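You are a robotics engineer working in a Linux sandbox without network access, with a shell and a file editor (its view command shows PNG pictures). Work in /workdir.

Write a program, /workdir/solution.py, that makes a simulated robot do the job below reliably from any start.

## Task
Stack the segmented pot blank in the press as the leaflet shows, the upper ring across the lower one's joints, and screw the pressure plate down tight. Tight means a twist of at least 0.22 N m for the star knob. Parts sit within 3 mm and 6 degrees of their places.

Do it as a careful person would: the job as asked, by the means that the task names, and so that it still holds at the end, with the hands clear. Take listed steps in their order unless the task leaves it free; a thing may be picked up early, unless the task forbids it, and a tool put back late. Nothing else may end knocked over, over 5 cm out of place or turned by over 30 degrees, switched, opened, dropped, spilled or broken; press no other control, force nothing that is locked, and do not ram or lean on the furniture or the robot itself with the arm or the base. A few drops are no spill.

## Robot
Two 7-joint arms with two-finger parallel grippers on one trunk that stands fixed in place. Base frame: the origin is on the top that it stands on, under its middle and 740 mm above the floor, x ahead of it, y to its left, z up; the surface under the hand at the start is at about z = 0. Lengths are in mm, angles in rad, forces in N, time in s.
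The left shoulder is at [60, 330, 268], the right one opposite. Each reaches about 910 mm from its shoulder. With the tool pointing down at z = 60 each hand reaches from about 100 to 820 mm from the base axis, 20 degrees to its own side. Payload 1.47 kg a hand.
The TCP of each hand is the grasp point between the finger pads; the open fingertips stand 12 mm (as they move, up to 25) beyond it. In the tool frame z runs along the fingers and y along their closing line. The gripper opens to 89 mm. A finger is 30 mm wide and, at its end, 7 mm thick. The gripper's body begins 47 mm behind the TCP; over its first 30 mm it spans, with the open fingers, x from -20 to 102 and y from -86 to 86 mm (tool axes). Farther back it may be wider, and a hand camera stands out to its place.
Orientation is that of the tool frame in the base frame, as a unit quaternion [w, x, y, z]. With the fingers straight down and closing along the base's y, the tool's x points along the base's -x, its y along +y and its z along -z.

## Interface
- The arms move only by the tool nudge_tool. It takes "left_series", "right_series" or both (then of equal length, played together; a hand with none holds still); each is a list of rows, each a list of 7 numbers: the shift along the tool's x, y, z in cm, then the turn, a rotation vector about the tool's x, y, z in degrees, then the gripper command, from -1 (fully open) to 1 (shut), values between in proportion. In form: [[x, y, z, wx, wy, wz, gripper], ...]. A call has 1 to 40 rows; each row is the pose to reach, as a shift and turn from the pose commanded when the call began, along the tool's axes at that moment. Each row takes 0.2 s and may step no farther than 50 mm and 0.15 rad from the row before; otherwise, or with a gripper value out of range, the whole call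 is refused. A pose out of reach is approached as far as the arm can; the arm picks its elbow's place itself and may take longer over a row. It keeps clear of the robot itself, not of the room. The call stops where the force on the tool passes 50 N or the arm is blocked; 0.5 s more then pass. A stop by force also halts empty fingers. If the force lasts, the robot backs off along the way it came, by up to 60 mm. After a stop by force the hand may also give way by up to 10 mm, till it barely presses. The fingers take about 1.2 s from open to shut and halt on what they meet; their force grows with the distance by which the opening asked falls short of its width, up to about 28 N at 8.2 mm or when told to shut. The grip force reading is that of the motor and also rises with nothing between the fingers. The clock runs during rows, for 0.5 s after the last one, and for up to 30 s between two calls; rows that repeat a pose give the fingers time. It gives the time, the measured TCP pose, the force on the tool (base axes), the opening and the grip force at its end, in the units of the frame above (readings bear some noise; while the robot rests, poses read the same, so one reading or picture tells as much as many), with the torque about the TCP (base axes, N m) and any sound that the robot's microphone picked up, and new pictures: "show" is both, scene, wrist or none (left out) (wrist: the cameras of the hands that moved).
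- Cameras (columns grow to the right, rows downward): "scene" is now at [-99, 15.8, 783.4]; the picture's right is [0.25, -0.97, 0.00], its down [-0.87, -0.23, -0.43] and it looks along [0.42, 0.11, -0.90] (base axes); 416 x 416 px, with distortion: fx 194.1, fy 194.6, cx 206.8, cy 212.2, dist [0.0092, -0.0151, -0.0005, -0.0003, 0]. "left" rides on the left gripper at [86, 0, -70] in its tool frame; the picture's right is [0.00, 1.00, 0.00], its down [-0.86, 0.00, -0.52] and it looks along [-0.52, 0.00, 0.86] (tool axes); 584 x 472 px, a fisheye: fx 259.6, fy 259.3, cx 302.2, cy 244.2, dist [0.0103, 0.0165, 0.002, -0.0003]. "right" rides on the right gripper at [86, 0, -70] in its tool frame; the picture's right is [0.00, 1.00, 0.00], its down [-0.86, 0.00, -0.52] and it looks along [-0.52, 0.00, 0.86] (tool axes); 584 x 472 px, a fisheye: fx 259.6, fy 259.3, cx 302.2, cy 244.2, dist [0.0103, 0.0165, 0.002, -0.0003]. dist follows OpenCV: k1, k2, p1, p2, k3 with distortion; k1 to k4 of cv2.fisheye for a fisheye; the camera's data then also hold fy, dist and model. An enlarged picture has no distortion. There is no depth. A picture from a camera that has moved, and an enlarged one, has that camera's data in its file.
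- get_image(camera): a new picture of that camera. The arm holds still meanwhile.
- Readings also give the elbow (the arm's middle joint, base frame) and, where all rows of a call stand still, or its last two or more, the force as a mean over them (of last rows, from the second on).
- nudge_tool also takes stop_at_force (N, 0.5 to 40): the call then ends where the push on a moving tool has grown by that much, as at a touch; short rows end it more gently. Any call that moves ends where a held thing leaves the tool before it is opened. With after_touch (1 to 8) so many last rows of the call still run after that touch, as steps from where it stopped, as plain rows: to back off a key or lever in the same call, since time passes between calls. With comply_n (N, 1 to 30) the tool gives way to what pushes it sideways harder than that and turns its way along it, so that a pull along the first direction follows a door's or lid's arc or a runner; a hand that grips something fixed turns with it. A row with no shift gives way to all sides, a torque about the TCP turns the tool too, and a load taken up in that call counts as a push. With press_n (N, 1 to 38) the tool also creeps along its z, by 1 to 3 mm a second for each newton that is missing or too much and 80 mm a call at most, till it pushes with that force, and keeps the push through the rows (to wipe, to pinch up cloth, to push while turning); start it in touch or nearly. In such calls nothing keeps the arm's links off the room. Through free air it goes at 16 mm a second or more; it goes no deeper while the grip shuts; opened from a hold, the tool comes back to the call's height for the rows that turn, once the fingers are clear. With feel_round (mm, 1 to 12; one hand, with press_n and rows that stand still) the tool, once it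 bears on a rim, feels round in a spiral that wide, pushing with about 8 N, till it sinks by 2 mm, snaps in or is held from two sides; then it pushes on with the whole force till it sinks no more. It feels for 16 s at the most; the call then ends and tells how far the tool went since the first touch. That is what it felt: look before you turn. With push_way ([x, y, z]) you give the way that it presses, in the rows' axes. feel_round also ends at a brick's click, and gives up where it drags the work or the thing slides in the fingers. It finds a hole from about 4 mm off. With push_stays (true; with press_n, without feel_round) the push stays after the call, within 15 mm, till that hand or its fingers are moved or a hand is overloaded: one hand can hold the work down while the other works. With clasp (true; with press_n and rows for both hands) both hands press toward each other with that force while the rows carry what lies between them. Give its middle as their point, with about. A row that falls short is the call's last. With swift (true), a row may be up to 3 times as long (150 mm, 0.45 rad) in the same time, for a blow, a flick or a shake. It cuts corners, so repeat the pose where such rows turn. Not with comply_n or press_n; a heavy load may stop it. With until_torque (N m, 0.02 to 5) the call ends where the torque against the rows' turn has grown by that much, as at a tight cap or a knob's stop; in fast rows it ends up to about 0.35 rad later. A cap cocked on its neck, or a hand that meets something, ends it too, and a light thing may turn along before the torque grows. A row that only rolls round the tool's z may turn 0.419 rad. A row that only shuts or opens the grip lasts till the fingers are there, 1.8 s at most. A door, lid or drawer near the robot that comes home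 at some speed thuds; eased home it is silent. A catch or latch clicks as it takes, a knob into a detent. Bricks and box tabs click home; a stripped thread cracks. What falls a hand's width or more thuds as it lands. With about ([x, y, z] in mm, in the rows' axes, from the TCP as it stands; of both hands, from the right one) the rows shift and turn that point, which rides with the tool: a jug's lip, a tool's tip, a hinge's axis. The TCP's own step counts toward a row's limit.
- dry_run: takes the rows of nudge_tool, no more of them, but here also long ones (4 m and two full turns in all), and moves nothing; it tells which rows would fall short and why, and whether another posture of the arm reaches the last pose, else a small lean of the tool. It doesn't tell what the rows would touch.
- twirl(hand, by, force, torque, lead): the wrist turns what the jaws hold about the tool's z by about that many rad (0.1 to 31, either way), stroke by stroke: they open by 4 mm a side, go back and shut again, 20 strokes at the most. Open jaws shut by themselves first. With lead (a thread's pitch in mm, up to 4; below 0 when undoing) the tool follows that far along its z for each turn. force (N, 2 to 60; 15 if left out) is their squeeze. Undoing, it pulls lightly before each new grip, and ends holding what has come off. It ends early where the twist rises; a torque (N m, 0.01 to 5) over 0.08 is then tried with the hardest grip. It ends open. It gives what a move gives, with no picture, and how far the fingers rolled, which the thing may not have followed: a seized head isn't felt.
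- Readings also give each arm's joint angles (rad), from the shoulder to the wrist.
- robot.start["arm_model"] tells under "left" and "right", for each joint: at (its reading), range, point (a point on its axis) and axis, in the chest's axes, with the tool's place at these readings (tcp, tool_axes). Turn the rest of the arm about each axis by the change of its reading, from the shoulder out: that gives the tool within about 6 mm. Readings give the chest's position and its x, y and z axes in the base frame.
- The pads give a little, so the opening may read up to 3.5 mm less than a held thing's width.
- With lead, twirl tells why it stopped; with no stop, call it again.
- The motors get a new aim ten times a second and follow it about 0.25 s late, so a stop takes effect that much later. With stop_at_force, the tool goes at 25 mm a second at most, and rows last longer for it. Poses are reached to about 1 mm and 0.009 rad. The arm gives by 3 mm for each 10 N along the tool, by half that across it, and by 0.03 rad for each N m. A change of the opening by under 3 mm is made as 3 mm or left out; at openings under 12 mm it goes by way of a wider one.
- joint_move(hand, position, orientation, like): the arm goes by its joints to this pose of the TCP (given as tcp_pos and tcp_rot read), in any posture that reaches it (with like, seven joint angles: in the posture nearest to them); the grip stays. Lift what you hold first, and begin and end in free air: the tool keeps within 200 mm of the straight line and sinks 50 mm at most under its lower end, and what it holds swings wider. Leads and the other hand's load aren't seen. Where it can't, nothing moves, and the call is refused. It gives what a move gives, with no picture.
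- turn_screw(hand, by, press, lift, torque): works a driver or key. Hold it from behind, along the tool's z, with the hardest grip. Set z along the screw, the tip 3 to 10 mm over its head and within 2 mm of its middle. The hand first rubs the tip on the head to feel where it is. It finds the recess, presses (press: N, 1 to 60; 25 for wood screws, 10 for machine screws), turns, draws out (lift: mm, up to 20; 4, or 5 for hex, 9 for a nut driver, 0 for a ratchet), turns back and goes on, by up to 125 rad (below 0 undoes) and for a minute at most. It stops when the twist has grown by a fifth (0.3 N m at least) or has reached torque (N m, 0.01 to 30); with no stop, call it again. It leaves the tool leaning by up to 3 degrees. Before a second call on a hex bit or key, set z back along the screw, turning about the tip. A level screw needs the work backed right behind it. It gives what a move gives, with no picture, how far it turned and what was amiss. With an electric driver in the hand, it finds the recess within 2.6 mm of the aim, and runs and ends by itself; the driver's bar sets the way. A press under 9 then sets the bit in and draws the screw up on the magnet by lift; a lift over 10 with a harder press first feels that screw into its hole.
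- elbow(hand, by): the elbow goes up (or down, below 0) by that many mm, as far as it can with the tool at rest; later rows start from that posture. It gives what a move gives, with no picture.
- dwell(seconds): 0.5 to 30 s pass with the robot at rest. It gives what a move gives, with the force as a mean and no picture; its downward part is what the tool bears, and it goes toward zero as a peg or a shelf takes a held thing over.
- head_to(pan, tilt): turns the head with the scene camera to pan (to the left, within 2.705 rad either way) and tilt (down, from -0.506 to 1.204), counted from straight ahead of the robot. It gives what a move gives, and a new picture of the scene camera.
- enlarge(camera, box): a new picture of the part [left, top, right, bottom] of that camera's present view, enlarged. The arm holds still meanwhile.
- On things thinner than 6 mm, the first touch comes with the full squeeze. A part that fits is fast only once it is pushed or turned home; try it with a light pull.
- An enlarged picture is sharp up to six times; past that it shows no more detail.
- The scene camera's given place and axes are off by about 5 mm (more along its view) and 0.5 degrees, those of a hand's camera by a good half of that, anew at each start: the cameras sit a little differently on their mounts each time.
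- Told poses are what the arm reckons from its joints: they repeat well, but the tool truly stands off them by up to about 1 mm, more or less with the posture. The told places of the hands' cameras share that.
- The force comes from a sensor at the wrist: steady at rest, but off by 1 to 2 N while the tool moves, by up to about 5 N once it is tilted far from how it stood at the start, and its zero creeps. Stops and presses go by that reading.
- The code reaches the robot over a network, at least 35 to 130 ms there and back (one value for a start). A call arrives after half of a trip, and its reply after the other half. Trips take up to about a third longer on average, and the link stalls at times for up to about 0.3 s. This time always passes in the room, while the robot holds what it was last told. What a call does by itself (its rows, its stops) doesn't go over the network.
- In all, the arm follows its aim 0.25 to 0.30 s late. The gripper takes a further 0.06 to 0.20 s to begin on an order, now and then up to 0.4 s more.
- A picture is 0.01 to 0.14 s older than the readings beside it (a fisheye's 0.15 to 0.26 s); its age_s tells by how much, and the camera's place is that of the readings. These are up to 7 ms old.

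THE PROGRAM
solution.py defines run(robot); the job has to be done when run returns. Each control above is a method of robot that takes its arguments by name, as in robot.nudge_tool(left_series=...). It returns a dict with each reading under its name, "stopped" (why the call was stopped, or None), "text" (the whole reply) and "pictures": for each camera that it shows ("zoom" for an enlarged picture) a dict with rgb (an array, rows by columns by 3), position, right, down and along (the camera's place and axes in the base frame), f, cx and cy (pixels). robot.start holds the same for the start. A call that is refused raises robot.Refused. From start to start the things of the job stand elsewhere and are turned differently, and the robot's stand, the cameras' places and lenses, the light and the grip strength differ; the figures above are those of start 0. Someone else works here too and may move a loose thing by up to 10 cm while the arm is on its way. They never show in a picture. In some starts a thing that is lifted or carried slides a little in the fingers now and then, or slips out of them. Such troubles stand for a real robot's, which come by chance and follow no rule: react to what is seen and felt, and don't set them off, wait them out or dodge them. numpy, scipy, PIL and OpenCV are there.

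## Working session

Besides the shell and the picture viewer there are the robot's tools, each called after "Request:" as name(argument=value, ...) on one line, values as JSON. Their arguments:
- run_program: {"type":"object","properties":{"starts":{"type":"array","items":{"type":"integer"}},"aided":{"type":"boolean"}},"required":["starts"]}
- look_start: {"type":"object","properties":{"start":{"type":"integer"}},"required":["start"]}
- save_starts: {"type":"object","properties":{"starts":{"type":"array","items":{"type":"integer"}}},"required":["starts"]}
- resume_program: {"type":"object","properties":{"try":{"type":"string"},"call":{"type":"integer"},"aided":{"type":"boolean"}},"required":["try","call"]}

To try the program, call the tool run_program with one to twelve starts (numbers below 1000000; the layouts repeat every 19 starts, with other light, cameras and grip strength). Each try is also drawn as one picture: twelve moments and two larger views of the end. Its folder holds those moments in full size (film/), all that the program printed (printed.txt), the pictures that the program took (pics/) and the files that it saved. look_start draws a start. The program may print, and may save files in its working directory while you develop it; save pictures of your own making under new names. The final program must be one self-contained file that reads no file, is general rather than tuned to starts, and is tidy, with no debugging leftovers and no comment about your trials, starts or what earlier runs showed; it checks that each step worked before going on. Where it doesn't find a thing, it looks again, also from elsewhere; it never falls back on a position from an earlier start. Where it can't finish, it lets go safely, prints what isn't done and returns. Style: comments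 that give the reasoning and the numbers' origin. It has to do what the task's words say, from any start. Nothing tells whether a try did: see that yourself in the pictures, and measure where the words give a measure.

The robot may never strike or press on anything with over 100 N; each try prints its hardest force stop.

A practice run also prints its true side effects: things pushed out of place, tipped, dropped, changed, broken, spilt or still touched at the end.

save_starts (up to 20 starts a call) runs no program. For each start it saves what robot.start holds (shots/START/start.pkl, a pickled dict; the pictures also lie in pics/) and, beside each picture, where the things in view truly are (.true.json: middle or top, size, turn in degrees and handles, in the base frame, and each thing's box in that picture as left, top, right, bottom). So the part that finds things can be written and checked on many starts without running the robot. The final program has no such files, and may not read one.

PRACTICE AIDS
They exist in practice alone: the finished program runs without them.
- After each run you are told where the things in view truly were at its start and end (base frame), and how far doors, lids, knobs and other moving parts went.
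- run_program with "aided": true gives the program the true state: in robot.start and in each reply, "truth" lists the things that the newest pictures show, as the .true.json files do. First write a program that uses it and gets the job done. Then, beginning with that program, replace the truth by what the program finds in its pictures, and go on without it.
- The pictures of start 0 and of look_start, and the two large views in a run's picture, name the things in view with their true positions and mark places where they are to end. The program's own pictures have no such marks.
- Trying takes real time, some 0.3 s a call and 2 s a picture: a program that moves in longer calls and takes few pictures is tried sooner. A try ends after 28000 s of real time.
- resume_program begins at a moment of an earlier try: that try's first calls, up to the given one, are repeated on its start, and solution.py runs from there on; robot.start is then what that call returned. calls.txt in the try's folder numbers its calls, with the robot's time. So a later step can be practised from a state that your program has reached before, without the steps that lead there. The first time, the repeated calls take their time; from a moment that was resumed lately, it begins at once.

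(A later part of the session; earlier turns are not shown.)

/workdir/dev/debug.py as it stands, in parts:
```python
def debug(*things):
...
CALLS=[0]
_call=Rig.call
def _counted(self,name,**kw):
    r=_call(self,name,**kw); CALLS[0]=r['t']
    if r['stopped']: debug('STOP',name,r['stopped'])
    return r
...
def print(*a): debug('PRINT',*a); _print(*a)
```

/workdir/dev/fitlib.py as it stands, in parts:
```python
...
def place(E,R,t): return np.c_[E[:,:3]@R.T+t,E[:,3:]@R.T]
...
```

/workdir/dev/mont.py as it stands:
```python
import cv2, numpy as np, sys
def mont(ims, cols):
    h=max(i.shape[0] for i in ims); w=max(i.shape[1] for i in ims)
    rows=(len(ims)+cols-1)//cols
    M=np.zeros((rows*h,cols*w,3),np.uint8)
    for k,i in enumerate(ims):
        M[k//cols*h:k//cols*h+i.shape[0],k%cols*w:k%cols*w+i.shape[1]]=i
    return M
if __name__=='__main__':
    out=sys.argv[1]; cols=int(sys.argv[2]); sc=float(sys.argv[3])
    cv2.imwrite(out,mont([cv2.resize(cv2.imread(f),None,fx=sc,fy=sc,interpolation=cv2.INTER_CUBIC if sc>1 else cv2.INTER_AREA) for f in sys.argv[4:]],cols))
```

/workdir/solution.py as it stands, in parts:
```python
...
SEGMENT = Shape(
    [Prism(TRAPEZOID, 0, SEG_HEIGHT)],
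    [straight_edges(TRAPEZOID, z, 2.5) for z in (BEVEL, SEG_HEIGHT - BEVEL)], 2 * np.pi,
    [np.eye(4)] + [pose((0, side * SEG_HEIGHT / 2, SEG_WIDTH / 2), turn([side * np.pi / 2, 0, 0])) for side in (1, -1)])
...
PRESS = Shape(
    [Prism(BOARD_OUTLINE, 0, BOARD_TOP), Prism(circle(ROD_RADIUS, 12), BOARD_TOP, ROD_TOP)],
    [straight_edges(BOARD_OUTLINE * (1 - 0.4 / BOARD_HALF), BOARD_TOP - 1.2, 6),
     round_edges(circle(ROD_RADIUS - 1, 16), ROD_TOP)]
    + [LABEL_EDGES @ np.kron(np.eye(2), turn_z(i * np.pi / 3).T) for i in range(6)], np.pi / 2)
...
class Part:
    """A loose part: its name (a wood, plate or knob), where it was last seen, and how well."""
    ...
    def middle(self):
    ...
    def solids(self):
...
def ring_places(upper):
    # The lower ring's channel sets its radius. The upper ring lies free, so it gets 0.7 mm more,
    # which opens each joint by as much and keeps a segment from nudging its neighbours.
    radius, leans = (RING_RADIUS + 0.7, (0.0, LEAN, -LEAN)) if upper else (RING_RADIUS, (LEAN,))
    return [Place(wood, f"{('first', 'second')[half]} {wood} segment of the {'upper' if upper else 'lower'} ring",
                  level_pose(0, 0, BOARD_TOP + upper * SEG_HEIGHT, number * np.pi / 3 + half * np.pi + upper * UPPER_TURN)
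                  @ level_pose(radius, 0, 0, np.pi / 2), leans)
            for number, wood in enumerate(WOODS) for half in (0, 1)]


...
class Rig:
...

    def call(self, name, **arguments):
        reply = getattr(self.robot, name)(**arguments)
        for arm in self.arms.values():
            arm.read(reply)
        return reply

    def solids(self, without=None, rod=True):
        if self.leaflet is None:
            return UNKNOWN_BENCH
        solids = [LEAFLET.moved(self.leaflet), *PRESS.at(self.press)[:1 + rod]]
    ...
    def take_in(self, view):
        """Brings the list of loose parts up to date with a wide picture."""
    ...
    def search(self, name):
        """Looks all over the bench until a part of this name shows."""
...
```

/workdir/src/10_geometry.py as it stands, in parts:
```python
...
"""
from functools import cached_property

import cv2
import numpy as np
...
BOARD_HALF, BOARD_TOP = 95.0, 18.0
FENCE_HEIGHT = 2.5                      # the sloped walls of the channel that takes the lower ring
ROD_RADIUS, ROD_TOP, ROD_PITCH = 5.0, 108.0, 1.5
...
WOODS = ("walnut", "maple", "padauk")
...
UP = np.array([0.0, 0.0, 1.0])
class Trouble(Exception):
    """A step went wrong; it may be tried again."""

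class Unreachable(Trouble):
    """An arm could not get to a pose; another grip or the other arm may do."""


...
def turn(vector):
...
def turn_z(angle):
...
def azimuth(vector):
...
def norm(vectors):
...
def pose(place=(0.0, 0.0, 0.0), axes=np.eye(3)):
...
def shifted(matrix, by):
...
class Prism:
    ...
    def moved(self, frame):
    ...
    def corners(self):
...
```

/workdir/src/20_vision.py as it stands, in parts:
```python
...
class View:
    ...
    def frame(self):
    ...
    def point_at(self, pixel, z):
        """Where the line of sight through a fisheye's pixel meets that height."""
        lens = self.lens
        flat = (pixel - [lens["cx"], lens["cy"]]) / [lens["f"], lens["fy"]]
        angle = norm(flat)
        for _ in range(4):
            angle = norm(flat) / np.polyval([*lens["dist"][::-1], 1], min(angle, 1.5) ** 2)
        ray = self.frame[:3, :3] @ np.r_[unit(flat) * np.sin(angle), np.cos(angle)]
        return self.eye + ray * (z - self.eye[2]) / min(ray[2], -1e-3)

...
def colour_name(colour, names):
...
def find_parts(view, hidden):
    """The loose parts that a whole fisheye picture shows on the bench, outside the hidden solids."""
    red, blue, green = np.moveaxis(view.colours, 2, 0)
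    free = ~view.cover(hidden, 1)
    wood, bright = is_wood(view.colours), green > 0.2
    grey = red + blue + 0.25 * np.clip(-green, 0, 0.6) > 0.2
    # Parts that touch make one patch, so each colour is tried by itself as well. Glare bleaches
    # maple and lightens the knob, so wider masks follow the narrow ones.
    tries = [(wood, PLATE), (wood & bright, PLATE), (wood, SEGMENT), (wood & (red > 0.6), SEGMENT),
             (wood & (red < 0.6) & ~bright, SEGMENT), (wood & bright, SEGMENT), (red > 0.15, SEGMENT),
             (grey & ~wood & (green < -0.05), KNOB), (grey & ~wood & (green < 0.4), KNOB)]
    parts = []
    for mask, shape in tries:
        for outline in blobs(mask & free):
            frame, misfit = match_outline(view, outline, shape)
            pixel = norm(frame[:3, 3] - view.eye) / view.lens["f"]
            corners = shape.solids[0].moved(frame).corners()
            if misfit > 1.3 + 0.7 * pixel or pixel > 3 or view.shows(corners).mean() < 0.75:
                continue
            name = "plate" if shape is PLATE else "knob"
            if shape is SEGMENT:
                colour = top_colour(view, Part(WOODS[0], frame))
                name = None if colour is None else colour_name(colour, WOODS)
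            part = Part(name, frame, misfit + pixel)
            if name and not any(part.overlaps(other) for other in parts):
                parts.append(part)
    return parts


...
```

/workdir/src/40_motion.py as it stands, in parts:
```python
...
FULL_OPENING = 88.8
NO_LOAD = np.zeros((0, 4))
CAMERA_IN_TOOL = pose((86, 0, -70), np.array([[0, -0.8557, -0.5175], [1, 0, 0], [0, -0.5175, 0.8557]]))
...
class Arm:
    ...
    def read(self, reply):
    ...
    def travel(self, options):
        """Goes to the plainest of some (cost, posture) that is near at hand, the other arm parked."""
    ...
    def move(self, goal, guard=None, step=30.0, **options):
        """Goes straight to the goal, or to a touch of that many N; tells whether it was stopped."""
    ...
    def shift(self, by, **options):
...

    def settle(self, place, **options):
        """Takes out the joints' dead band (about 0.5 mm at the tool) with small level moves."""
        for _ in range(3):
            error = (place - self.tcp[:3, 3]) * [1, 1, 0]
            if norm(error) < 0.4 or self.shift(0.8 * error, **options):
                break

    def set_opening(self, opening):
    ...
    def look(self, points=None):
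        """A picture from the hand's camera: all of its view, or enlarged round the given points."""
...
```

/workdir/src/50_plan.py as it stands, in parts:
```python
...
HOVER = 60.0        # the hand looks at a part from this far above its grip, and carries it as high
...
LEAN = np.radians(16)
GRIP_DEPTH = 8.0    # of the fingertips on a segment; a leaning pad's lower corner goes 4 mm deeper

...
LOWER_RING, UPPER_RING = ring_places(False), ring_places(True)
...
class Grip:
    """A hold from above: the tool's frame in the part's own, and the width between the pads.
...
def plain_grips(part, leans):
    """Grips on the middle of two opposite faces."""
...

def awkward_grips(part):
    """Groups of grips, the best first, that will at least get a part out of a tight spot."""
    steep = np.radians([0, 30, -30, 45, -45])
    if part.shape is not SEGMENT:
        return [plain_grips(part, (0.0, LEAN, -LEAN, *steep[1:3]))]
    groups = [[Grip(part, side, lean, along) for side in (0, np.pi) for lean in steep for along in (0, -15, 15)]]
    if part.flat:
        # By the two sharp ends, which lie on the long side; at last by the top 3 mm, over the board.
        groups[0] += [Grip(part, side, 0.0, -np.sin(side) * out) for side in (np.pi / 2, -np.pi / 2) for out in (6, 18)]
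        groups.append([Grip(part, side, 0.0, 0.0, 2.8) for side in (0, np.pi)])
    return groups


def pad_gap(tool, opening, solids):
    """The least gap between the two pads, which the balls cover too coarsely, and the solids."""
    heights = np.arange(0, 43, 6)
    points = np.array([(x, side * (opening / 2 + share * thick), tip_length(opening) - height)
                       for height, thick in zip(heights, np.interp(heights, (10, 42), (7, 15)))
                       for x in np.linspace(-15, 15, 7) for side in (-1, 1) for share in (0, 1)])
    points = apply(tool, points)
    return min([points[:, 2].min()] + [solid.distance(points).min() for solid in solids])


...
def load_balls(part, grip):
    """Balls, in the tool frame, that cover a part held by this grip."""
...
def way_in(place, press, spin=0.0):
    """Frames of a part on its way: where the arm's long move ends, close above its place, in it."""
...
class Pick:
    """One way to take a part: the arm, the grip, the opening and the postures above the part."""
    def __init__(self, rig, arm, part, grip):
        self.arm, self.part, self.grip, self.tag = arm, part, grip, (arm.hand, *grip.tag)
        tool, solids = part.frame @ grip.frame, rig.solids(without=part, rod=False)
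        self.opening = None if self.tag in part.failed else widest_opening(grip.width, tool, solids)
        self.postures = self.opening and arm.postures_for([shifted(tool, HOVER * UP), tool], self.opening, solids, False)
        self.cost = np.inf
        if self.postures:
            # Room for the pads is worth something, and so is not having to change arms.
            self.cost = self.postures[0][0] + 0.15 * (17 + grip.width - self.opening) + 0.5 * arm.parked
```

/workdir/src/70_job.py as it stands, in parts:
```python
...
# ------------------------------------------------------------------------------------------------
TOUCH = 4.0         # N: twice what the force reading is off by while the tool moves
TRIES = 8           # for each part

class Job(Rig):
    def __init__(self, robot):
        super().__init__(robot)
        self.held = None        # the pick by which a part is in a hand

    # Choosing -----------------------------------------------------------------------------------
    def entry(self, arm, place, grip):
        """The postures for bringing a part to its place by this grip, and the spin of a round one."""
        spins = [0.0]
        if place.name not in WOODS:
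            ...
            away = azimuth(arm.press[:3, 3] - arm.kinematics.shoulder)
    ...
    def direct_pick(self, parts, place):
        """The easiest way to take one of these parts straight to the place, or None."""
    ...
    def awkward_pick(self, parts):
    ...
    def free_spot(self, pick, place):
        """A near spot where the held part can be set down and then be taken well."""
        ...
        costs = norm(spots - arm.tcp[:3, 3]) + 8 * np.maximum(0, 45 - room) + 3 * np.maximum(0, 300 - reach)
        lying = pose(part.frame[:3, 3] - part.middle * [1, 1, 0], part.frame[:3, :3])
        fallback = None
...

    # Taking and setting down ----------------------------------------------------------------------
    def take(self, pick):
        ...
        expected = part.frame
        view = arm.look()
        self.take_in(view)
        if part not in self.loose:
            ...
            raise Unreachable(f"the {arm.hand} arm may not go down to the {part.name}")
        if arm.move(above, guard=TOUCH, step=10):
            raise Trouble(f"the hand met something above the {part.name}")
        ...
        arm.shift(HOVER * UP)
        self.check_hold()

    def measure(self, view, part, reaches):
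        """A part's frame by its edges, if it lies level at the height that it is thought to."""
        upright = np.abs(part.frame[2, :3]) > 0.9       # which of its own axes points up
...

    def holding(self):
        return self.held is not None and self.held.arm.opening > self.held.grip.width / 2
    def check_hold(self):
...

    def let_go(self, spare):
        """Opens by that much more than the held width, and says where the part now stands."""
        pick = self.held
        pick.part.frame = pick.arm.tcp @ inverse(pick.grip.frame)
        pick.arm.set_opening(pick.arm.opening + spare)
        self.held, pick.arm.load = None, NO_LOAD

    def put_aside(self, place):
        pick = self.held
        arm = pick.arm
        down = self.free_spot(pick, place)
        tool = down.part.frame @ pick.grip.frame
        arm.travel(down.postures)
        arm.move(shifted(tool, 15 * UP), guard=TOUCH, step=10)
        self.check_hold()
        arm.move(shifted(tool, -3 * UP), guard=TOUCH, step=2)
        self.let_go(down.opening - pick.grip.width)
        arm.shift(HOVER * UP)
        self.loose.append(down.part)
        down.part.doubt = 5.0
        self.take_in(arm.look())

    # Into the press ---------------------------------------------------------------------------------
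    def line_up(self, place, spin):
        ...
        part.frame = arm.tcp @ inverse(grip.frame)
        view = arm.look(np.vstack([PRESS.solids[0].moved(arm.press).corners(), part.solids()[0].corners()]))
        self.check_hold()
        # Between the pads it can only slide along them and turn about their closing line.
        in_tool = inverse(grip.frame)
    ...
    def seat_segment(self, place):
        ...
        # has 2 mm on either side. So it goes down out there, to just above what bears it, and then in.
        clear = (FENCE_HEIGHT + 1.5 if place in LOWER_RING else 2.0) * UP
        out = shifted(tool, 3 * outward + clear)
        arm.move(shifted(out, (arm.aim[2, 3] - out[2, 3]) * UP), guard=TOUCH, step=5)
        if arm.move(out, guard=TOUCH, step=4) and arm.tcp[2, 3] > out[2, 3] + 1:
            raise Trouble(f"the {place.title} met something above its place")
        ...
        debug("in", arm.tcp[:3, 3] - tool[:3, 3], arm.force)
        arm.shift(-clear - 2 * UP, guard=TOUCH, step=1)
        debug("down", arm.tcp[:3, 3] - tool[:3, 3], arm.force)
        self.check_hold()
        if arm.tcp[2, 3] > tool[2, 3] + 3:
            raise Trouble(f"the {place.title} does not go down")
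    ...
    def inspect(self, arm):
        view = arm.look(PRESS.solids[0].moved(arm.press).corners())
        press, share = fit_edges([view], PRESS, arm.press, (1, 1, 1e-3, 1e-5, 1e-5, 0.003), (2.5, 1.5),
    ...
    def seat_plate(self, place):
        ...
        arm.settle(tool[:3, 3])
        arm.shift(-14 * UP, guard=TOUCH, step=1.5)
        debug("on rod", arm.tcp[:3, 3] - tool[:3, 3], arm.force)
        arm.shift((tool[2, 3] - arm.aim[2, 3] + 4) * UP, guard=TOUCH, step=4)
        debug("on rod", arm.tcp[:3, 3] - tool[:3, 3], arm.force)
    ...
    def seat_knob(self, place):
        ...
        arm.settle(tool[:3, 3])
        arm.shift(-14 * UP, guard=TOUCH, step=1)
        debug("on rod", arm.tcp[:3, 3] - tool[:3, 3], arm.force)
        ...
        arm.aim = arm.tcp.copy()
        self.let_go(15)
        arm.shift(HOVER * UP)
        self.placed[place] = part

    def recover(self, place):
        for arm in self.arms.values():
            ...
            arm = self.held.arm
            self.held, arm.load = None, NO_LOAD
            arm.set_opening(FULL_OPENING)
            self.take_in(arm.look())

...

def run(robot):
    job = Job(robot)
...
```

```bash
cd /workdir; wc -l solution.py; cut -c1-170 runs/012_start1/debug.txt | sed 's/ segment of the//; s/ ring//' | grep -v '^[0-9]*     ' | head -130
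```

```text
1493 solution.py
43 calibrated right 3 (348.9 40.4 0.0 | -0.0 0.0 0.2) 0.93 (-1.3 -1.7 0.1 | -0.0 0.1 0.1)
64 calibrated left 3 (349.5 40.0 0.0 | 0.0 0.0 -0.0) 0.88 (0.4 -0.8 0.6 | -0.2 -0.1 -0.0)
64 <<padauk [350.0 189.0 11.0]> <walnut [206.0 -90.0 11.0]> <maple [385.0 494.0 11.0]> <padauk [347.0 381.0 11.0]> <maple [196.0 251.0 11.0]> <maple [-39.0 229.0 12.0]> <
74 pick walnut left <3.14 0.28 0.00 None> 41.00 0.16 (364.0 -112.7 -0.0 | -0.0 -0.0 69.3) 0.78
79 gripped 23.90 [-0.3 -0.1 0.1] [-0.1 0.3 0.3]
87 line up first walnut lower slid (-0.1 -0.0 0.2 | 0.0 -1.1 -0.0) 0.78 press (0.6 -0.3 -0.0 | -0.0 -0.0 -0.0) 0.88
90 out [-0.3 0.1 0.7] [0.1 0.5 2.3]
91 in [-0.1 0.2 3.4] [0.2 0.1 0.3]
93 STOP nudge_tool stopped in row 6 (left hand): the force on the tool changed by as much as was asked; the commanded pose now lies on the row's line, as far along as the
93 down [0.4 -0.3 0.8] [0.2 0.3 1.0]
94 open 28.10 [0.6 0.1 0.3]
102 pick walnut left <0.00 0.28 0.00 None> 41.00 0.13 (290.7 -137.5 -0.0 | -0.0 -0.0 -106.3) 0.72
107 STOP nudge_tool stopped in row 5 (left hand): the force on the tool changed by as much as was asked; the commanded pose now lies on the row's line, as far along as th
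107 PRINT second walnut lower: the fingers met something at the walnut
113 pick walnut left <0.00 0.28 0.00 None> 41.00 0.29 (207.5 -89.0 -0.0 | 0.0 -0.0 36.5) 0.78
118 gripped 23.90 [0.3 -0.3 0.2] [-0.4 -0.1 0.6]
126 line up second walnut lower slid (0.7 -0.1 0.8 | 0.0 -1.0 -0.0) 0.87 press (0.0 -0.5 -0.0 | 0.0 -0.0 -0.0) 0.76
129 out [0.0 -0.1 0.3] [0.5 0.1 0.1]
130 in [0.3 0.1 4.0] [-0.1 -0.1 -0.2]
132 STOP nudge_tool stopped in row 6 (left hand): the force on the tool changed by as much as was asked; the commanded pose now lies on the row's line, as far along as th
132 down [0.2 -0.1 -0.1] [0.2 -0.1 1.3]
133 open 28.10 [0.4 0.0 0.4]
141 pick maple left <3.14 0.28 0.00 None> 41.00 0.05 (103.7 -137.5 0.0 | 0.0 -0.0 111.8) 0.92
147 gripped 23.90 [-0.1 0.3 -0.0] [0.2 0.1 0.4]
156 line up first maple lower slid (1.4 0.1 1.1 | -0.0 -2.3 0.0) 0.88 press (0.8 -0.5 -0.0 | -0.0 0.0 -0.0) 0.75
159 out [0.3 0.2 1.1] [-0.2 0.3 3.5]
162 in [-0.3 0.1 3.6] [0.0 0.2 0.5]
163 STOP nudge_tool stopped in row 6 (left hand): the force on the tool changed by as much as was asked; the commanded pose now lies on the row's line, as far along as th
163 down [-0.1 0.0 1.0] [0.1 0.1 0.9]
164 open 28.10 [0.2 0.1 0.3]
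174 pick maple left <0.00 0.28 0.00 None> 41.00 0.18 (283.8 -248.5 0.0 | -0.0 0.0 140.9) 0.92
183 gripped 23.90 [0.3 0.2 -0.1] [-0.3 0.0 -0.2]
191 line up second maple lower slid (0.6 -0.0 -0.4 | 0.0 -0.4 0.0) 0.74 press (0.7 -0.2 -0.0 | 0.0 0.0 -0.0) 0.65
194 out [0.2 0.6 0.8] [-0.3 0.7 2.3]
196 in [0.1 -0.1 3.9] [0.5 -0.4 -0.1]
198 STOP nudge_tool stopped in row 6 (left hand): the force on the tool changed by as much as was asked; the commanded pose now lies on the row's line, as far along as th
198 down [0.6 0.2 0.8] [0.0 -0.3 1.2]
199 open 28.10 [0.3 -0.3 0.1]
207 pick padauk left <3.14 0.28 0.00 None> 41.00 0.18 (441.5 -202.9 -0.0 | -0.0 -0.0 48.0) 0.78
218 gripped 23.90 [-0.4 -0.4 -0.0] [0.0 0.1 0.2]
227 line up first padauk lower slid (-0.6 0.0 -0.2 | 0.0 -1.4 -0.0) 0.89 press (0.5 0.8 -0.0 | -0.0 0.0 0.0) 0.92
230 STOP nudge_tool stopped in row 7 (left hand): the force on the tool changed by as much as was asked; the commanded pose now lies on the row's line, as far along as th
230 PRINT first padauk lower: the first padauk segment of the lower ring met something above its place
247 pick padauk left <3.14 0.28 0.00 None> 41.00 0.14 (436.9 282.1 0.0 | -0.0 -0.0 -144.9) 0.86
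254 gripped 23.90 [-0.5 0.2 0.3] [-0.1 0.2 0.3]
260 line up first padauk lower slid (1.4 -0.1 2.1 | 0.1 -1.2 -0.0) 0.89 press (0.3 0.9 -0.0 | -0.0 0.0 0.0) 0.79
263 STOP nudge_tool stopped in row 6 (left hand): the force on the tool changed by as much as was asked; the commanded pose now lies on the row's line, as far along as th
263 out [0.4 -0.3 0.5] [0.0 -0.1 0.3]
265 in [0.0 0.1 4.3] [0.0 -0.4 0.2]
267 STOP nudge_tool stopped in row 6 (left hand): the force on the tool changed by as much as was asked; the commanded pose now lies on the row's line, as far along as th
267 down [0.3 0.3 0.1] [-0.2 0.4 0.8]
268 open 28.10 [-0.2 0.1 0.1]
275 pick padauk left <0.00 0.28 0.00 None> 41.00 0.16 (348.4 382.4 0.0 | -0.0 0.0 54.9) 0.87
285 gripped 23.90 [-0.4 0.2 0.3] [0.0 0.0 -0.2]
293 line up second padauk lower slid (0.2 -0.0 0.2 | -0.0 -0.8 -0.0) 0.81 press (0.1 0.0 0.0 | 0.0 -0.0 -0.0) 0.75
296 out [0.2 -0.8 0.4] [-0.3 0.0 0.2]
300 in [-0.5 0.3 3.9] [-0.2 0.0 -0.3]
302 STOP nudge_tool stopped in row 6 (left hand): the force on the tool changed by as much as was asked; the commanded pose now lies on the row's line, as far along as th
302 down [-0.3 -0.0 0.4] [0.0 0.2 0.9]
303 open 28.10 [0.1 0.1 0.2]
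314 pick walnut left <3.14 0.00 0.00 None> 41.00 0.00 (465.7 183.7 -0.0 | -0.0 0.0 23.1) 0.60
321 gripped 23.90 [-0.6 0.2 0.0] [-0.2 0.1 0.0]
329 line up first walnut upper slid (0.6 0.2 1.5 | -0.1 -0.3 0.2) 0.75 press (0.3 -0.3 -0.0 | 0.0 0.0 0.0) 1.00
333 STOP nudge_tool stopped in row 7 (left hand): the force on the tool changed by as much as was asked; the commanded pose now lies on the row's line, as far along as th
333 PRINT first walnut upper: the first walnut segment of the upper ring met something above its place
351 pick walnut left <3.14 0.00 0.00 None> 41.00 0.00 (338.2 -105.1 -0.0 | 0.0 -0.0 -104.4) 0.57
359 gripped 23.90 [-0.1 -0.2 0.1] [-0.1 0.2 0.6]
368 line up first walnut upper slid (0.1 0.0 0.7 | -0.0 -0.5 0.1) 0.81 press (0.4 -0.2 -0.0 | 0.0 0.0 -0.0) 0.94
371 out [0.6 0.0 0.1] [0.0 0.2 0.2]
375 in [-0.2 -0.2 2.1] [0.1 0.0 0.3]
377 STOP nudge_tool stopped in row 4 (left hand): the force on the tool changed by as much as was asked; the commanded pose now lies on the row's line, as far along as th
377 down [0.1 0.6 -0.4] [0.0 0.0 1.0]
378 open 28.10 [0.1 0.0 0.4]
387 pick walnut left <3.14 0.00 -15 None> 39.00 0.00 (384.1 292.3 12.0 | -39.8 -102.5 102.5) 0.67
397 gripped 22.10 [-0.8 0.7 0.1] [0.0 0.1 0.7]
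404 STOP nudge_tool stopped in row 8 (left hand): the force on the tool changed by as much as was asked; the commanded pose now lies on the row's line, as far along as th
412 pick walnut left <0 0.00 -15 None> 39.00 0.00 (400.3 301.1 12.0 | -40.9 -101.6 101.6) 0.60
412 PRINT second walnut upper: the walnut lies otherwise than it seemed to
416 pick walnut left <3.14 0.00 -15 None> 39.00 0.00 (400.6 300.9 12.0 | -39.5 -102.8 102.8) 0.50
424 gripped 22.10 [-0.5 0.2 -0.3] [-0.2 0.0 0.4]
431 STOP nudge_tool stopped in row 10 (left hand): the force on the tool changed by as much as was asked; the commanded pose now lies on the row's line, as far along as t
439 pick walnut left <3.14 0.00 -15 None> 39.00 0.00 (397.9 302.9 12.0 | -38.8 -103.3 103.3) 0.52
447 gripped 22.10 [-0.2 -0.1 -0.2] [-0.1 0.2 0.4]
454 STOP nudge_tool stopped in row 9 (left hand): the force on the tool changed by as much as was asked; the commanded pose now lies on the row's line, as far along as th
462 pick walnut left <3.14 0.00 -15 None> 39.00 0.00 (397.3 302.9 12.0 | -38.5 -103.6 103.6) 0.59
472 gripped 22.10 [0.6 0.4 0.4] [0.0 0.2 0.7]
479 STOP nudge_tool stopped in row 8 (left hand): the force on the tool changed by as much as was asked; the commanded pose now lies on the row's line, as far along as th
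486 pick walnut left <0 0.00 -15 None> 39.00 0.00 (381.9 286.4 12.0 | -85.7 32.4 -32.4) 0.59
497 gripped 22.10 [-0.3 -0.6 -0.1] [-0.1 0.2 0.3]
504 STOP nudge_tool stopped in row 10 (left hand): the force on the tool changed by as much as was asked; the commanded pose now lies on the row's line, as far along as t
512 pick walnut left <3.14 0.00 -15 None> 39.00 0.00 (397.4 303.4 12.0 | -39.1 -103.1 103.1) 0.60
518 gripped 22.10 [0.3 -0.1 0.3] [0.1 0.3 0.2]
525 STOP nudge_tool stopped in row 9 (left hand): the force on the tool changed by as much as was asked; the commanded pose now lies on the row's line, as far along as th
533 pick walnut left <3.14 0.00 -15 None> 39.00 0.00 (398.1 303.2 12.0 | -39.4 -102.8 102.8) 0.55
540 gripped 22.10 [-0.3 -0.0 -0.5] [0.1 -0.1 0.5]
547 STOP nudge_tool stopped in row 9 (left hand): the force on the tool changed by as much as was asked; the commanded pose now lies on the row's line, as far along as th
```

View /workdir/runs/012_start1/film.png

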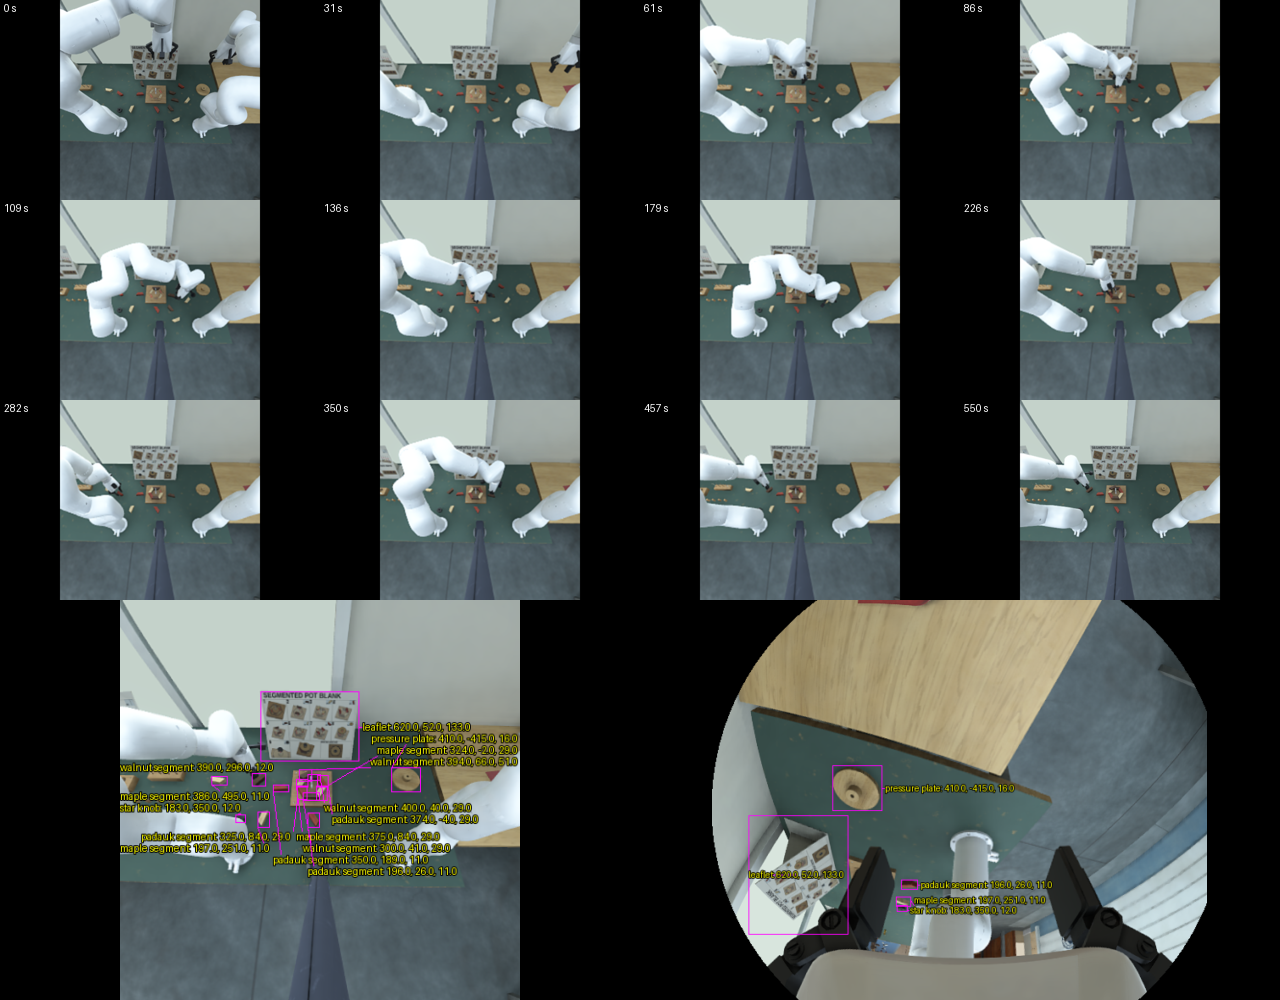

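```bash
cd /workdir && grep -m1 STOP runs/012_start1/debug.txt; cut -c1-170 runs/012_start1/debug.txt | sed 's/ segment of the//; s/ ring//' | grep '^[0-9]*     ' | tail -13; ls runs/012_start1/pics/*zoom.png | sed -n '17,23p'; python dev/mont.py dev/m.png 3 1 $(ls runs/012_start1/pics/*zoom.png | sed -n '17,22p')
```

```text
93 STOP nudge_tool stopped in row 6 (left hand): the force on the tool changed by as much as was asked; the commanded pose now lies on the row's line, as far along as the tool got
306     first walnut lower (0.6 -0.3 -0.0 | 0.0 -0.0 -0.2) 0.76
306     second walnut lower (-0.6 0.3 -0.0 | 0.0 0.0 -0.3) 0.62
306     first maple lower (0.1 0.3 0.0 | -0.0 0.0 0.1) 0.97
306     second maple lower (-0.9 0.7 -0.0 | 0.0 -0.0 0.1) 0.87
306     first padauk lower (-0.5 -0.7 -0.0 | -0.0 0.0 -0.7) 0.96
306     second padauk lower (-1.2 -0.2 0.0 | -0.0 -0.0 1.0) 0.66
381     first walnut lower (0.3 -0.5 0.0 | -0.0 0.0 -0.3) 0.68
381     second walnut lower (-0.1 -1.2 -0.0 | -0.0 -0.0 0.4) 0.77
381     first maple lower (0.4 -0.1 -0.0 | 0.0 0.0 0.5) 0.86
381     second maple lower (-1.7 0.7 0.0 | 0.0 -0.0 0.0) 0.86
381     first padauk lower (-0.6 -0.6 -0.0 | 0.0 -0.0 0.1) 0.79
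381     second padauk lower (-1.5 -0.1 0.0 | -0.0 0.0 1.5) 0.55
381     first walnut upper (0.5 -0.4 -0.0 | -0.0 0.0 0.2) 0.71
runs/012_start1/pics/227_zoom.png
runs/012_start1/pics/246_zoom.png
runs/012_start1/pics/259_zoom.png
runs/012_start1/pics/275_zoom.png
runs/012_start1/pics/305_zoom.png
runs/012_start1/pics/317_zoom.png
```

View /workdir/dev/m.png

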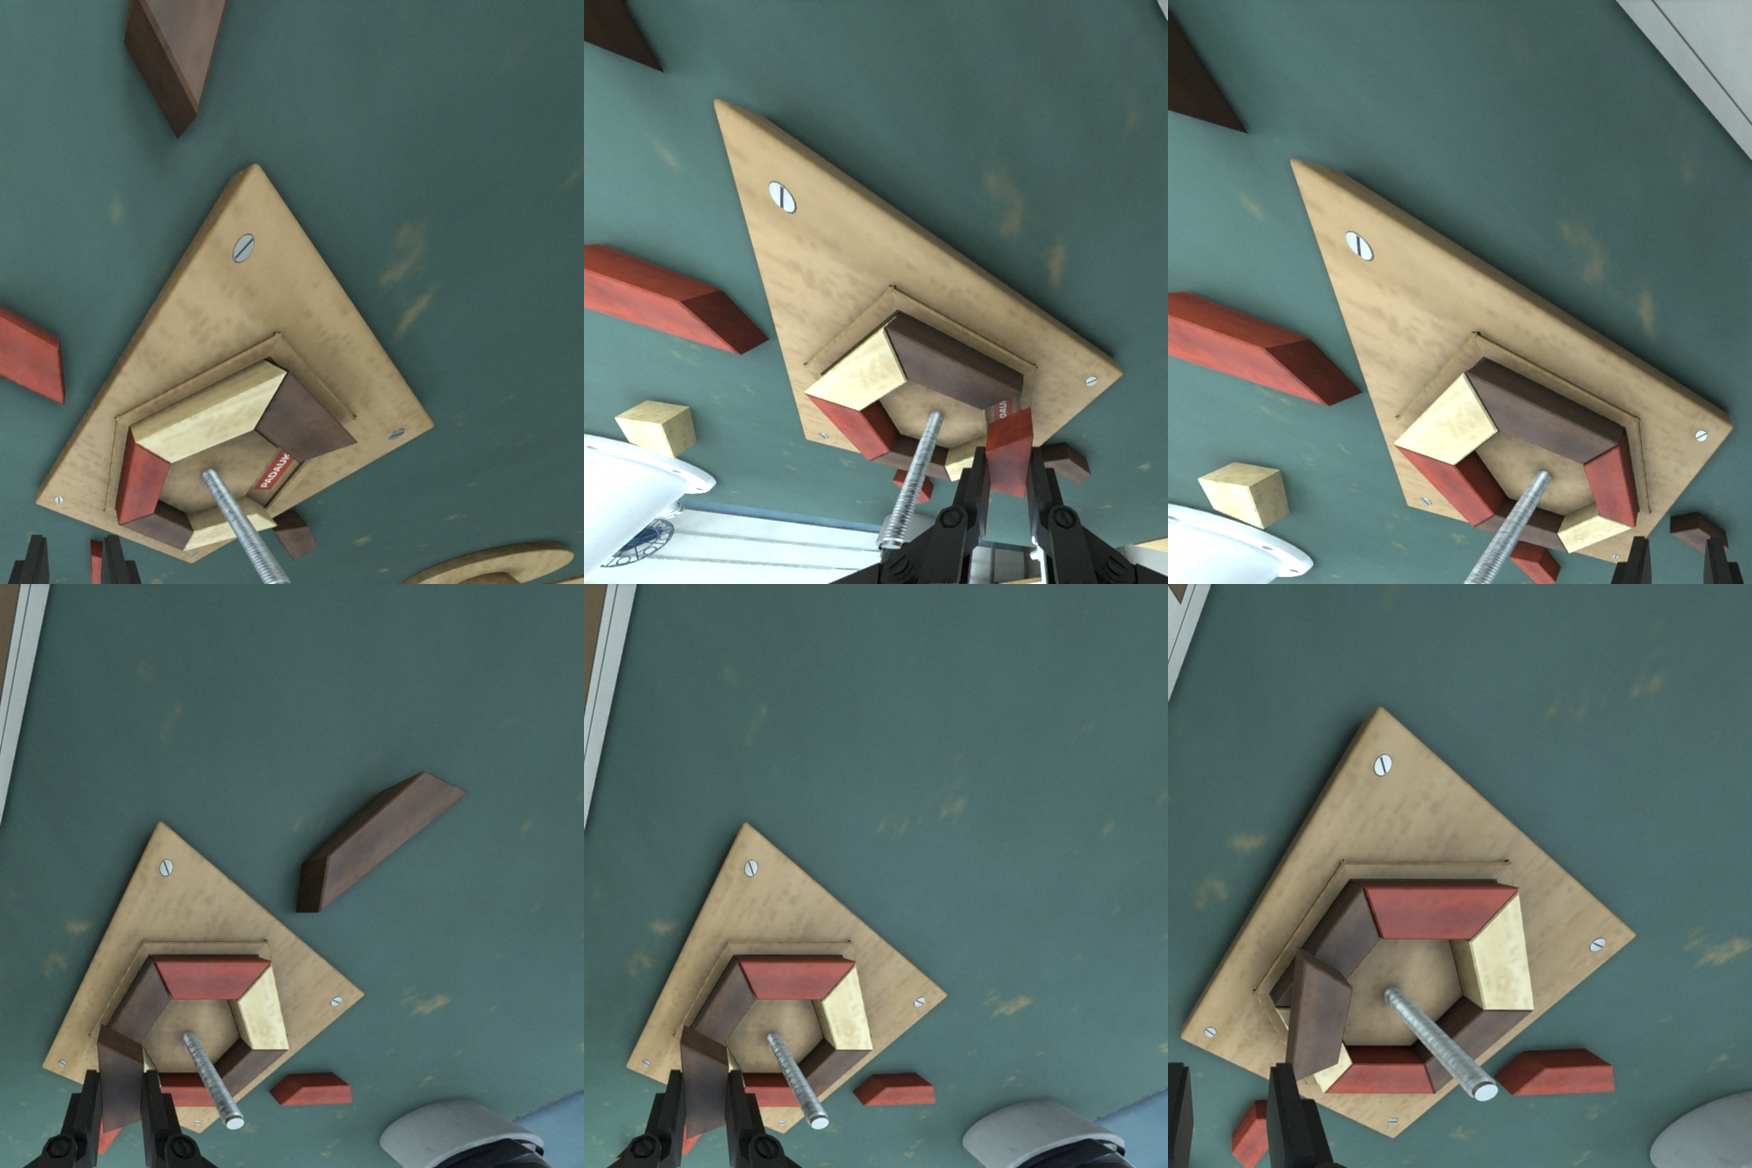

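```bash
cd /workdir && python - <<'EOF'
def sub(f,*pairs):
    s=open(f).read()
    for a,b in pairs:
        assert a in s,(f,a)
        s=s.replace(a,b)
    open(f,'w').write(s)
open('dev/ed.py','w').write('''def sub(f,*pairs):
    f='/workdir/src/'+f
    s=open(f).read()
    for a,b in pairs:
        assert a in s,(f,a)
        s=s.replace(a,b)
    open(f,'w').write(s)
def between(f,a,b,new):
    f='/workdir/src/'+f
    s=open(f).read(); i=s.index(a); j=len(s) if b is None else s.index(b,i)
    open(f,'w').write(s[:i]+new+s[j:])
''')
import sys; sys.path.insert(0,'dev')
from ed import *
sub('10_geometry.py',("FENCE_HEIGHT = 2.5 ","FENCE_HEIGHT = 4.0 "))
sub('20_vision.py',("name = None if colour is None else colour_name(colour, WOODS)","name = None if colour is None or colour[1] > 0.05 else colour_name(colour, WOODS)     # not white"))
sub('40_motion.py',("NO_LOAD = ","TOUCH = 4.0         # twice what the force reading is off by while the tool moves\nNO_LOAD = "),
('''    def settle(self, place, **options):''','''    def feel(self, goal, step):
        """Goes to the goal unless something is in the way; tells whether something was.

        A jerk of the arm can pass for a touch, so a touch counts when it comes again at one spot.
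        """
        for _ in range(5):
            before = self.tcp[:3, 3]
            if not self.move(goal, guard=TOUCH, step=step):
                return False
            if norm(self.tcp[:3, 3] - before) < 1.5:
                break
        return True

    def settle(self, place, **options):'''))
between('50_plan.py','def awkward_grips','def pad_gap','''def awkward_grips(part):
    """Groups of grips, the best first, that will at least get a part out of a tight spot."""
    steep = np.radians([0, 30, -30, 45, -45])
    if part.shape is not SEGMENT:
        return [plain_grips(part, (0.0, LEAN, -LEAN, *steep[1:3]))]
    sides = [Grip(part, side, lean, along) for side in (0, np.pi) for lean in steep for along in (0, -15, 15)]
    if not part.flat:
        # A shallow grip leaves room under the lower finger when the segment is tipped back.
        return [[Grip(part, side, 0.0, 0.0, 6.0) for side in (0, np.pi)], sides]
    # Also by the two sharp ends, which lie on the long side; at last by the top 3 mm, over the board.
    ends = [Grip(part, side, 0.0, -np.sin(side) * out) for side in (np.pi / 2, -np.pi / 2) for out in (6, 18)]
    return [sides + ends, [Grip(part, side, 0.0, 0.0, 2.8) for side in (0, np.pi)]]


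def on_bench(part, axes, x, y):
    """The part with these axes, its middle over that spot and its lowest point on the bench."""
    there = Part(part.name, pose(axes=axes))
    there.frame = pose((x - there.middle[0], y - there.middle[1], -there.solids()[0].corners()[:, 2].min()), axes)
    return there


''')
sub('50_plan.py',("GRIP_DEPTH = 8.0 ","""# A segment on its side tips back from 45 degrees on; at 57 the hand's knuckle would touch the bench.
TIP_BACK = np.radians(53)
GRIP_DEPTH = 8.0 """))
sub('70_job.py',("TOUCH = 4.0         # N: twice what the force reading is off by while the tool moves\n",""),
('''    # Choosing ---''','''    def call(self, name, **arguments):
        reply = super().call(name, **arguments)
        if self.held and self.held.arm.opening < self.held.grip.width - 5:      # the pads give by up to 3.5 mm
            pick, self.held = self.held, None
            pick.arm.load, pick.arm.aim = NO_LOAD, pick.arm.tcp.copy()
            raise Slipped(pick)
        return reply

    # Choosing ---'''))
sub('10_geometry.py',('''class Unreachable(''','''class Slipped(Trouble):
    def __init__(self, pick):
        super().__init__(f"the {pick.part.name} slipped out of the fingers")
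        self.pick = pick


class Unreachable('''))
between('70_job.py','        lying = pose(part.frame','    # Taking and setting','''        spots = spots[[i for i in np.argsort(costs) if room[i] > 15][:40:4]]
        axes = arm.tcp[:3, :3] @ pick.grip.frame[:3, :3].T
        lying = turn_z(azimuth(axes[:, 0])) @ pick.rest
        fallback = None
        for rolls in ([0.0],) if pick.rest[2, 2] > 0.9 else ([TIP_BACK, -TIP_BACK], [0.0]):
            for spot, spin, roll in product(spots, np.radians([0, 45, -45, 90, -90, 135, -135, 180]), rolls):
                there = on_bench(part, turn_z(spin) @ lying @ turn([roll, 0, 0]), *spot[:2])
                down = Pick(self, arm, there, pick.grip)
                if down.cost < 4 + 3 * abs(roll):
                    fallback = fallback or down
                    if place is None or not there.flat or self.direct_pick([there], place):
                        return down
        if fallback is None:
            raise Trouble(f"there is no free spot for the {part.name}")
        return fallback

''')
sub('10_geometry.py',("from functools import cached_property\n","from functools import cached_property\nfrom itertools import product\n"))
sub('50_plan.py',("        tool, solids = part.frame @ grip.frame, rig","        self.rest = turn_z(-azimuth(part.frame[:3, 0])) @ part.frame[:3, :3]       # which way up it lay\n        tool, solids = part.frame @ grip.frame, rig"))
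between('70_job.py','        if arm.move(above, guard=TOUCH, step=10):','    def measure(','''        if arm.feel(above, step=10):
            raise Trouble(f"the hand met something above the {part.name}")
        arm.settle(above[:3, 3])
        if arm.feel(shifted(arm.aim, -20 * UP), step=4) and arm.tcp[2, 3] > tool[2, 3] + 2:
            raise Trouble(f"the fingers met something at the {part.name}")
        arm.settle(tool[:3, 3], guard=TOUCH)
        arm.set_opening(0)
        debug("gripped", arm.opening, arm.tcp[:3, 3] - tool[:3, 3], arm.force)
        if not -4 < arm.opening - grip.width < 3:
            arm.set_opening(pick.opening)
            raise Trouble(f"the fingers missed the {part.name}")
        self.loose.remove(part)
        part.failed.clear()
        self.held, arm.load = pick, load_balls(part, grip.frame)
        arm.shift(HOVER * UP)

''')
between('70_job.py','    def holding(self):','    # Into the press','''    def let_go(self, spare):
        arm, self.held = self.held.arm, None
        arm.load = NO_LOAD
        arm.set_opening(arm.opening + spare)

    def put_aside(self, place):
        """Sets the held part down on the bench; a segment that lay on its side is tipped back."""
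        pick = self.held
        arm = pick.arm
        down = self.free_spot(pick, place)
        tool = down.part.frame @ pick.grip.frame
        arm.travel(down.postures)
        arm.feel(shifted(tool, 12 * UP), step=10)
        arm.feel(shifted(tool, -5 * UP), step=2)
        debug("put aside", down.part.frame, arm.tcp[:3, 3] - tool[:3, 3])
        self.let_go(down.opening - pick.grip.width)
        arm.shift(-25 * arm.aim[:3, 2], step=5)
        arm.shift(HOVER * UP)
        self.take_in(arm.look())

''')
sub('70_job.py',("        view = arm.look(np.vstack([PRESS.solids[0].moved(arm.press).corners(), part.solids()[0].corners()]))\n        self.check_hold()\n","        view = arm.look()\n"),
('''        self.check_hold()
        if arm.move(way_in(place, arm.press, spin)[1] @ grip.frame, guard=TOUCH, step=10):
            self.check_hold()
''','''        if arm.feel(way_in(place, arm.press, spin)[1] @ grip.frame, step=10):
'''),
("(FENCE_HEIGHT + 1.5 if place in LOWER_RING else 2.0)","(2 + FENCE_HEIGHT * (place in LOWER_RING))"),
("if arm.move(out, guard=TOUCH, step=4) and arm.tcp[2, 3] > out[2, 3] + 1:","if arm.feel(out, step=4) and arm.tcp[2, 3] > out[2, 3] + 1.5:"),
("        arm.shift(-clear - 2 * UP, guard=TOUCH, step=1)\n","        arm.shift(-clear - 2 * UP, guard=TOUCH, step=1)\n        if arm.tcp[2, 3] > tool[2, 3] + 1.5:\n            arm.feel(shifted(arm.aim, (tool[2, 3] - 2 - arm.aim[2, 3]) * UP), step=1)\n"),
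("        self.check_hold()\n",""),
("arm.look(PRESS.solids[0].moved(arm.press).corners())","arm.look()"),
("        for _ in range(4):\n            reply","        self.held, arm.load = None, NO_LOAD\n        for _ in range(4):\n            reply"),
("        self.let_go(15)\n","        arm.set_opening(60)\n"),
("""        arm.shift(-14 * UP, guard=TOUCH, step=1.5)""","""        arm.feel(shifted(arm.aim, -14 * UP), step=1.5)"""),
("""        arm.shift((tool[2, 3] - arm.aim[2, 3] + 4) * UP, guard=TOUCH, step=4)""","""        arm.feel(shifted(arm.aim, (tool[2, 3] - arm.aim[2, 3] + 4) * UP), step=4)"""),
("""        arm.shift(-14 * UP, guard=TOUCH, step=1)""","""        arm.feel(shifted(arm.aim, -14 * UP), step=1)"""))
between('70_job.py','    def recover(self, place):','def run(robot)','''    def recover(self, place, trouble):
        """Gets the hands clear and empty."""
        for arm in self.arms.values():
            if arm.tcp[2, 3] < 110:
                arm.shift((110 - arm.tcp[2, 3]) * UP)
        if self.held:
            self.put_aside(place)
        elif isinstance(trouble, Slipped):
            arm = trouble.pick.arm
            arm.set_opening(40)
            self.take_in(arm.look())

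    def fill(self, place):
        seat = {"plate": self.seat_plate, "knob": self.seat_knob}.get(place.name, self.seat_segment)
        trouble = None
        for _ in range(TRIES):
            try:
                if trouble:
                    self.recover(place, trouble)
                    trouble = None
                if not self.lying(place.name):
                    self.search(place.name)
                pick = self.direct_pick(self.lying(place.name), place)
                if pick:
                    self.take(pick)
                    return seat(place)
                pick = self.awkward_pick(self.lying(place.name))
                if not pick:
                    raise Trouble(f"no {place.name} can be taken")
                self.take(pick)
                self.put_aside(place)
            except Trouble as caught:
                trouble = caught
                print(f"{place.title}: {trouble}")
        raise Trouble(f"the {place.title} could not be set in its place")


''')
s=open('dev/debug.py').read()
s=s.replace("debug('STOP',name,r['stopped'])","debug('STOP',name,r['stopped'].split('; the comm')[0].replace('the force on the tool changed by as much as was asked','F'),len(kw.get('left_series') or kw.get('right_series') or []),*[(a.tcp[:3,3],a.force) for a in self.arms.values() if not a.parked])").replace("r=_call(self,name,**kw); CALLS[0]=r['t']","r=_call(self,name,**kw); CALLS[0]=r['t']")
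open('dev/debug.py','w').write(s)
EOF
dev/build.sh dev/debug.py; python -m pyflakes solution.py 2>/dev/null | head
```

```text
(no output)
```

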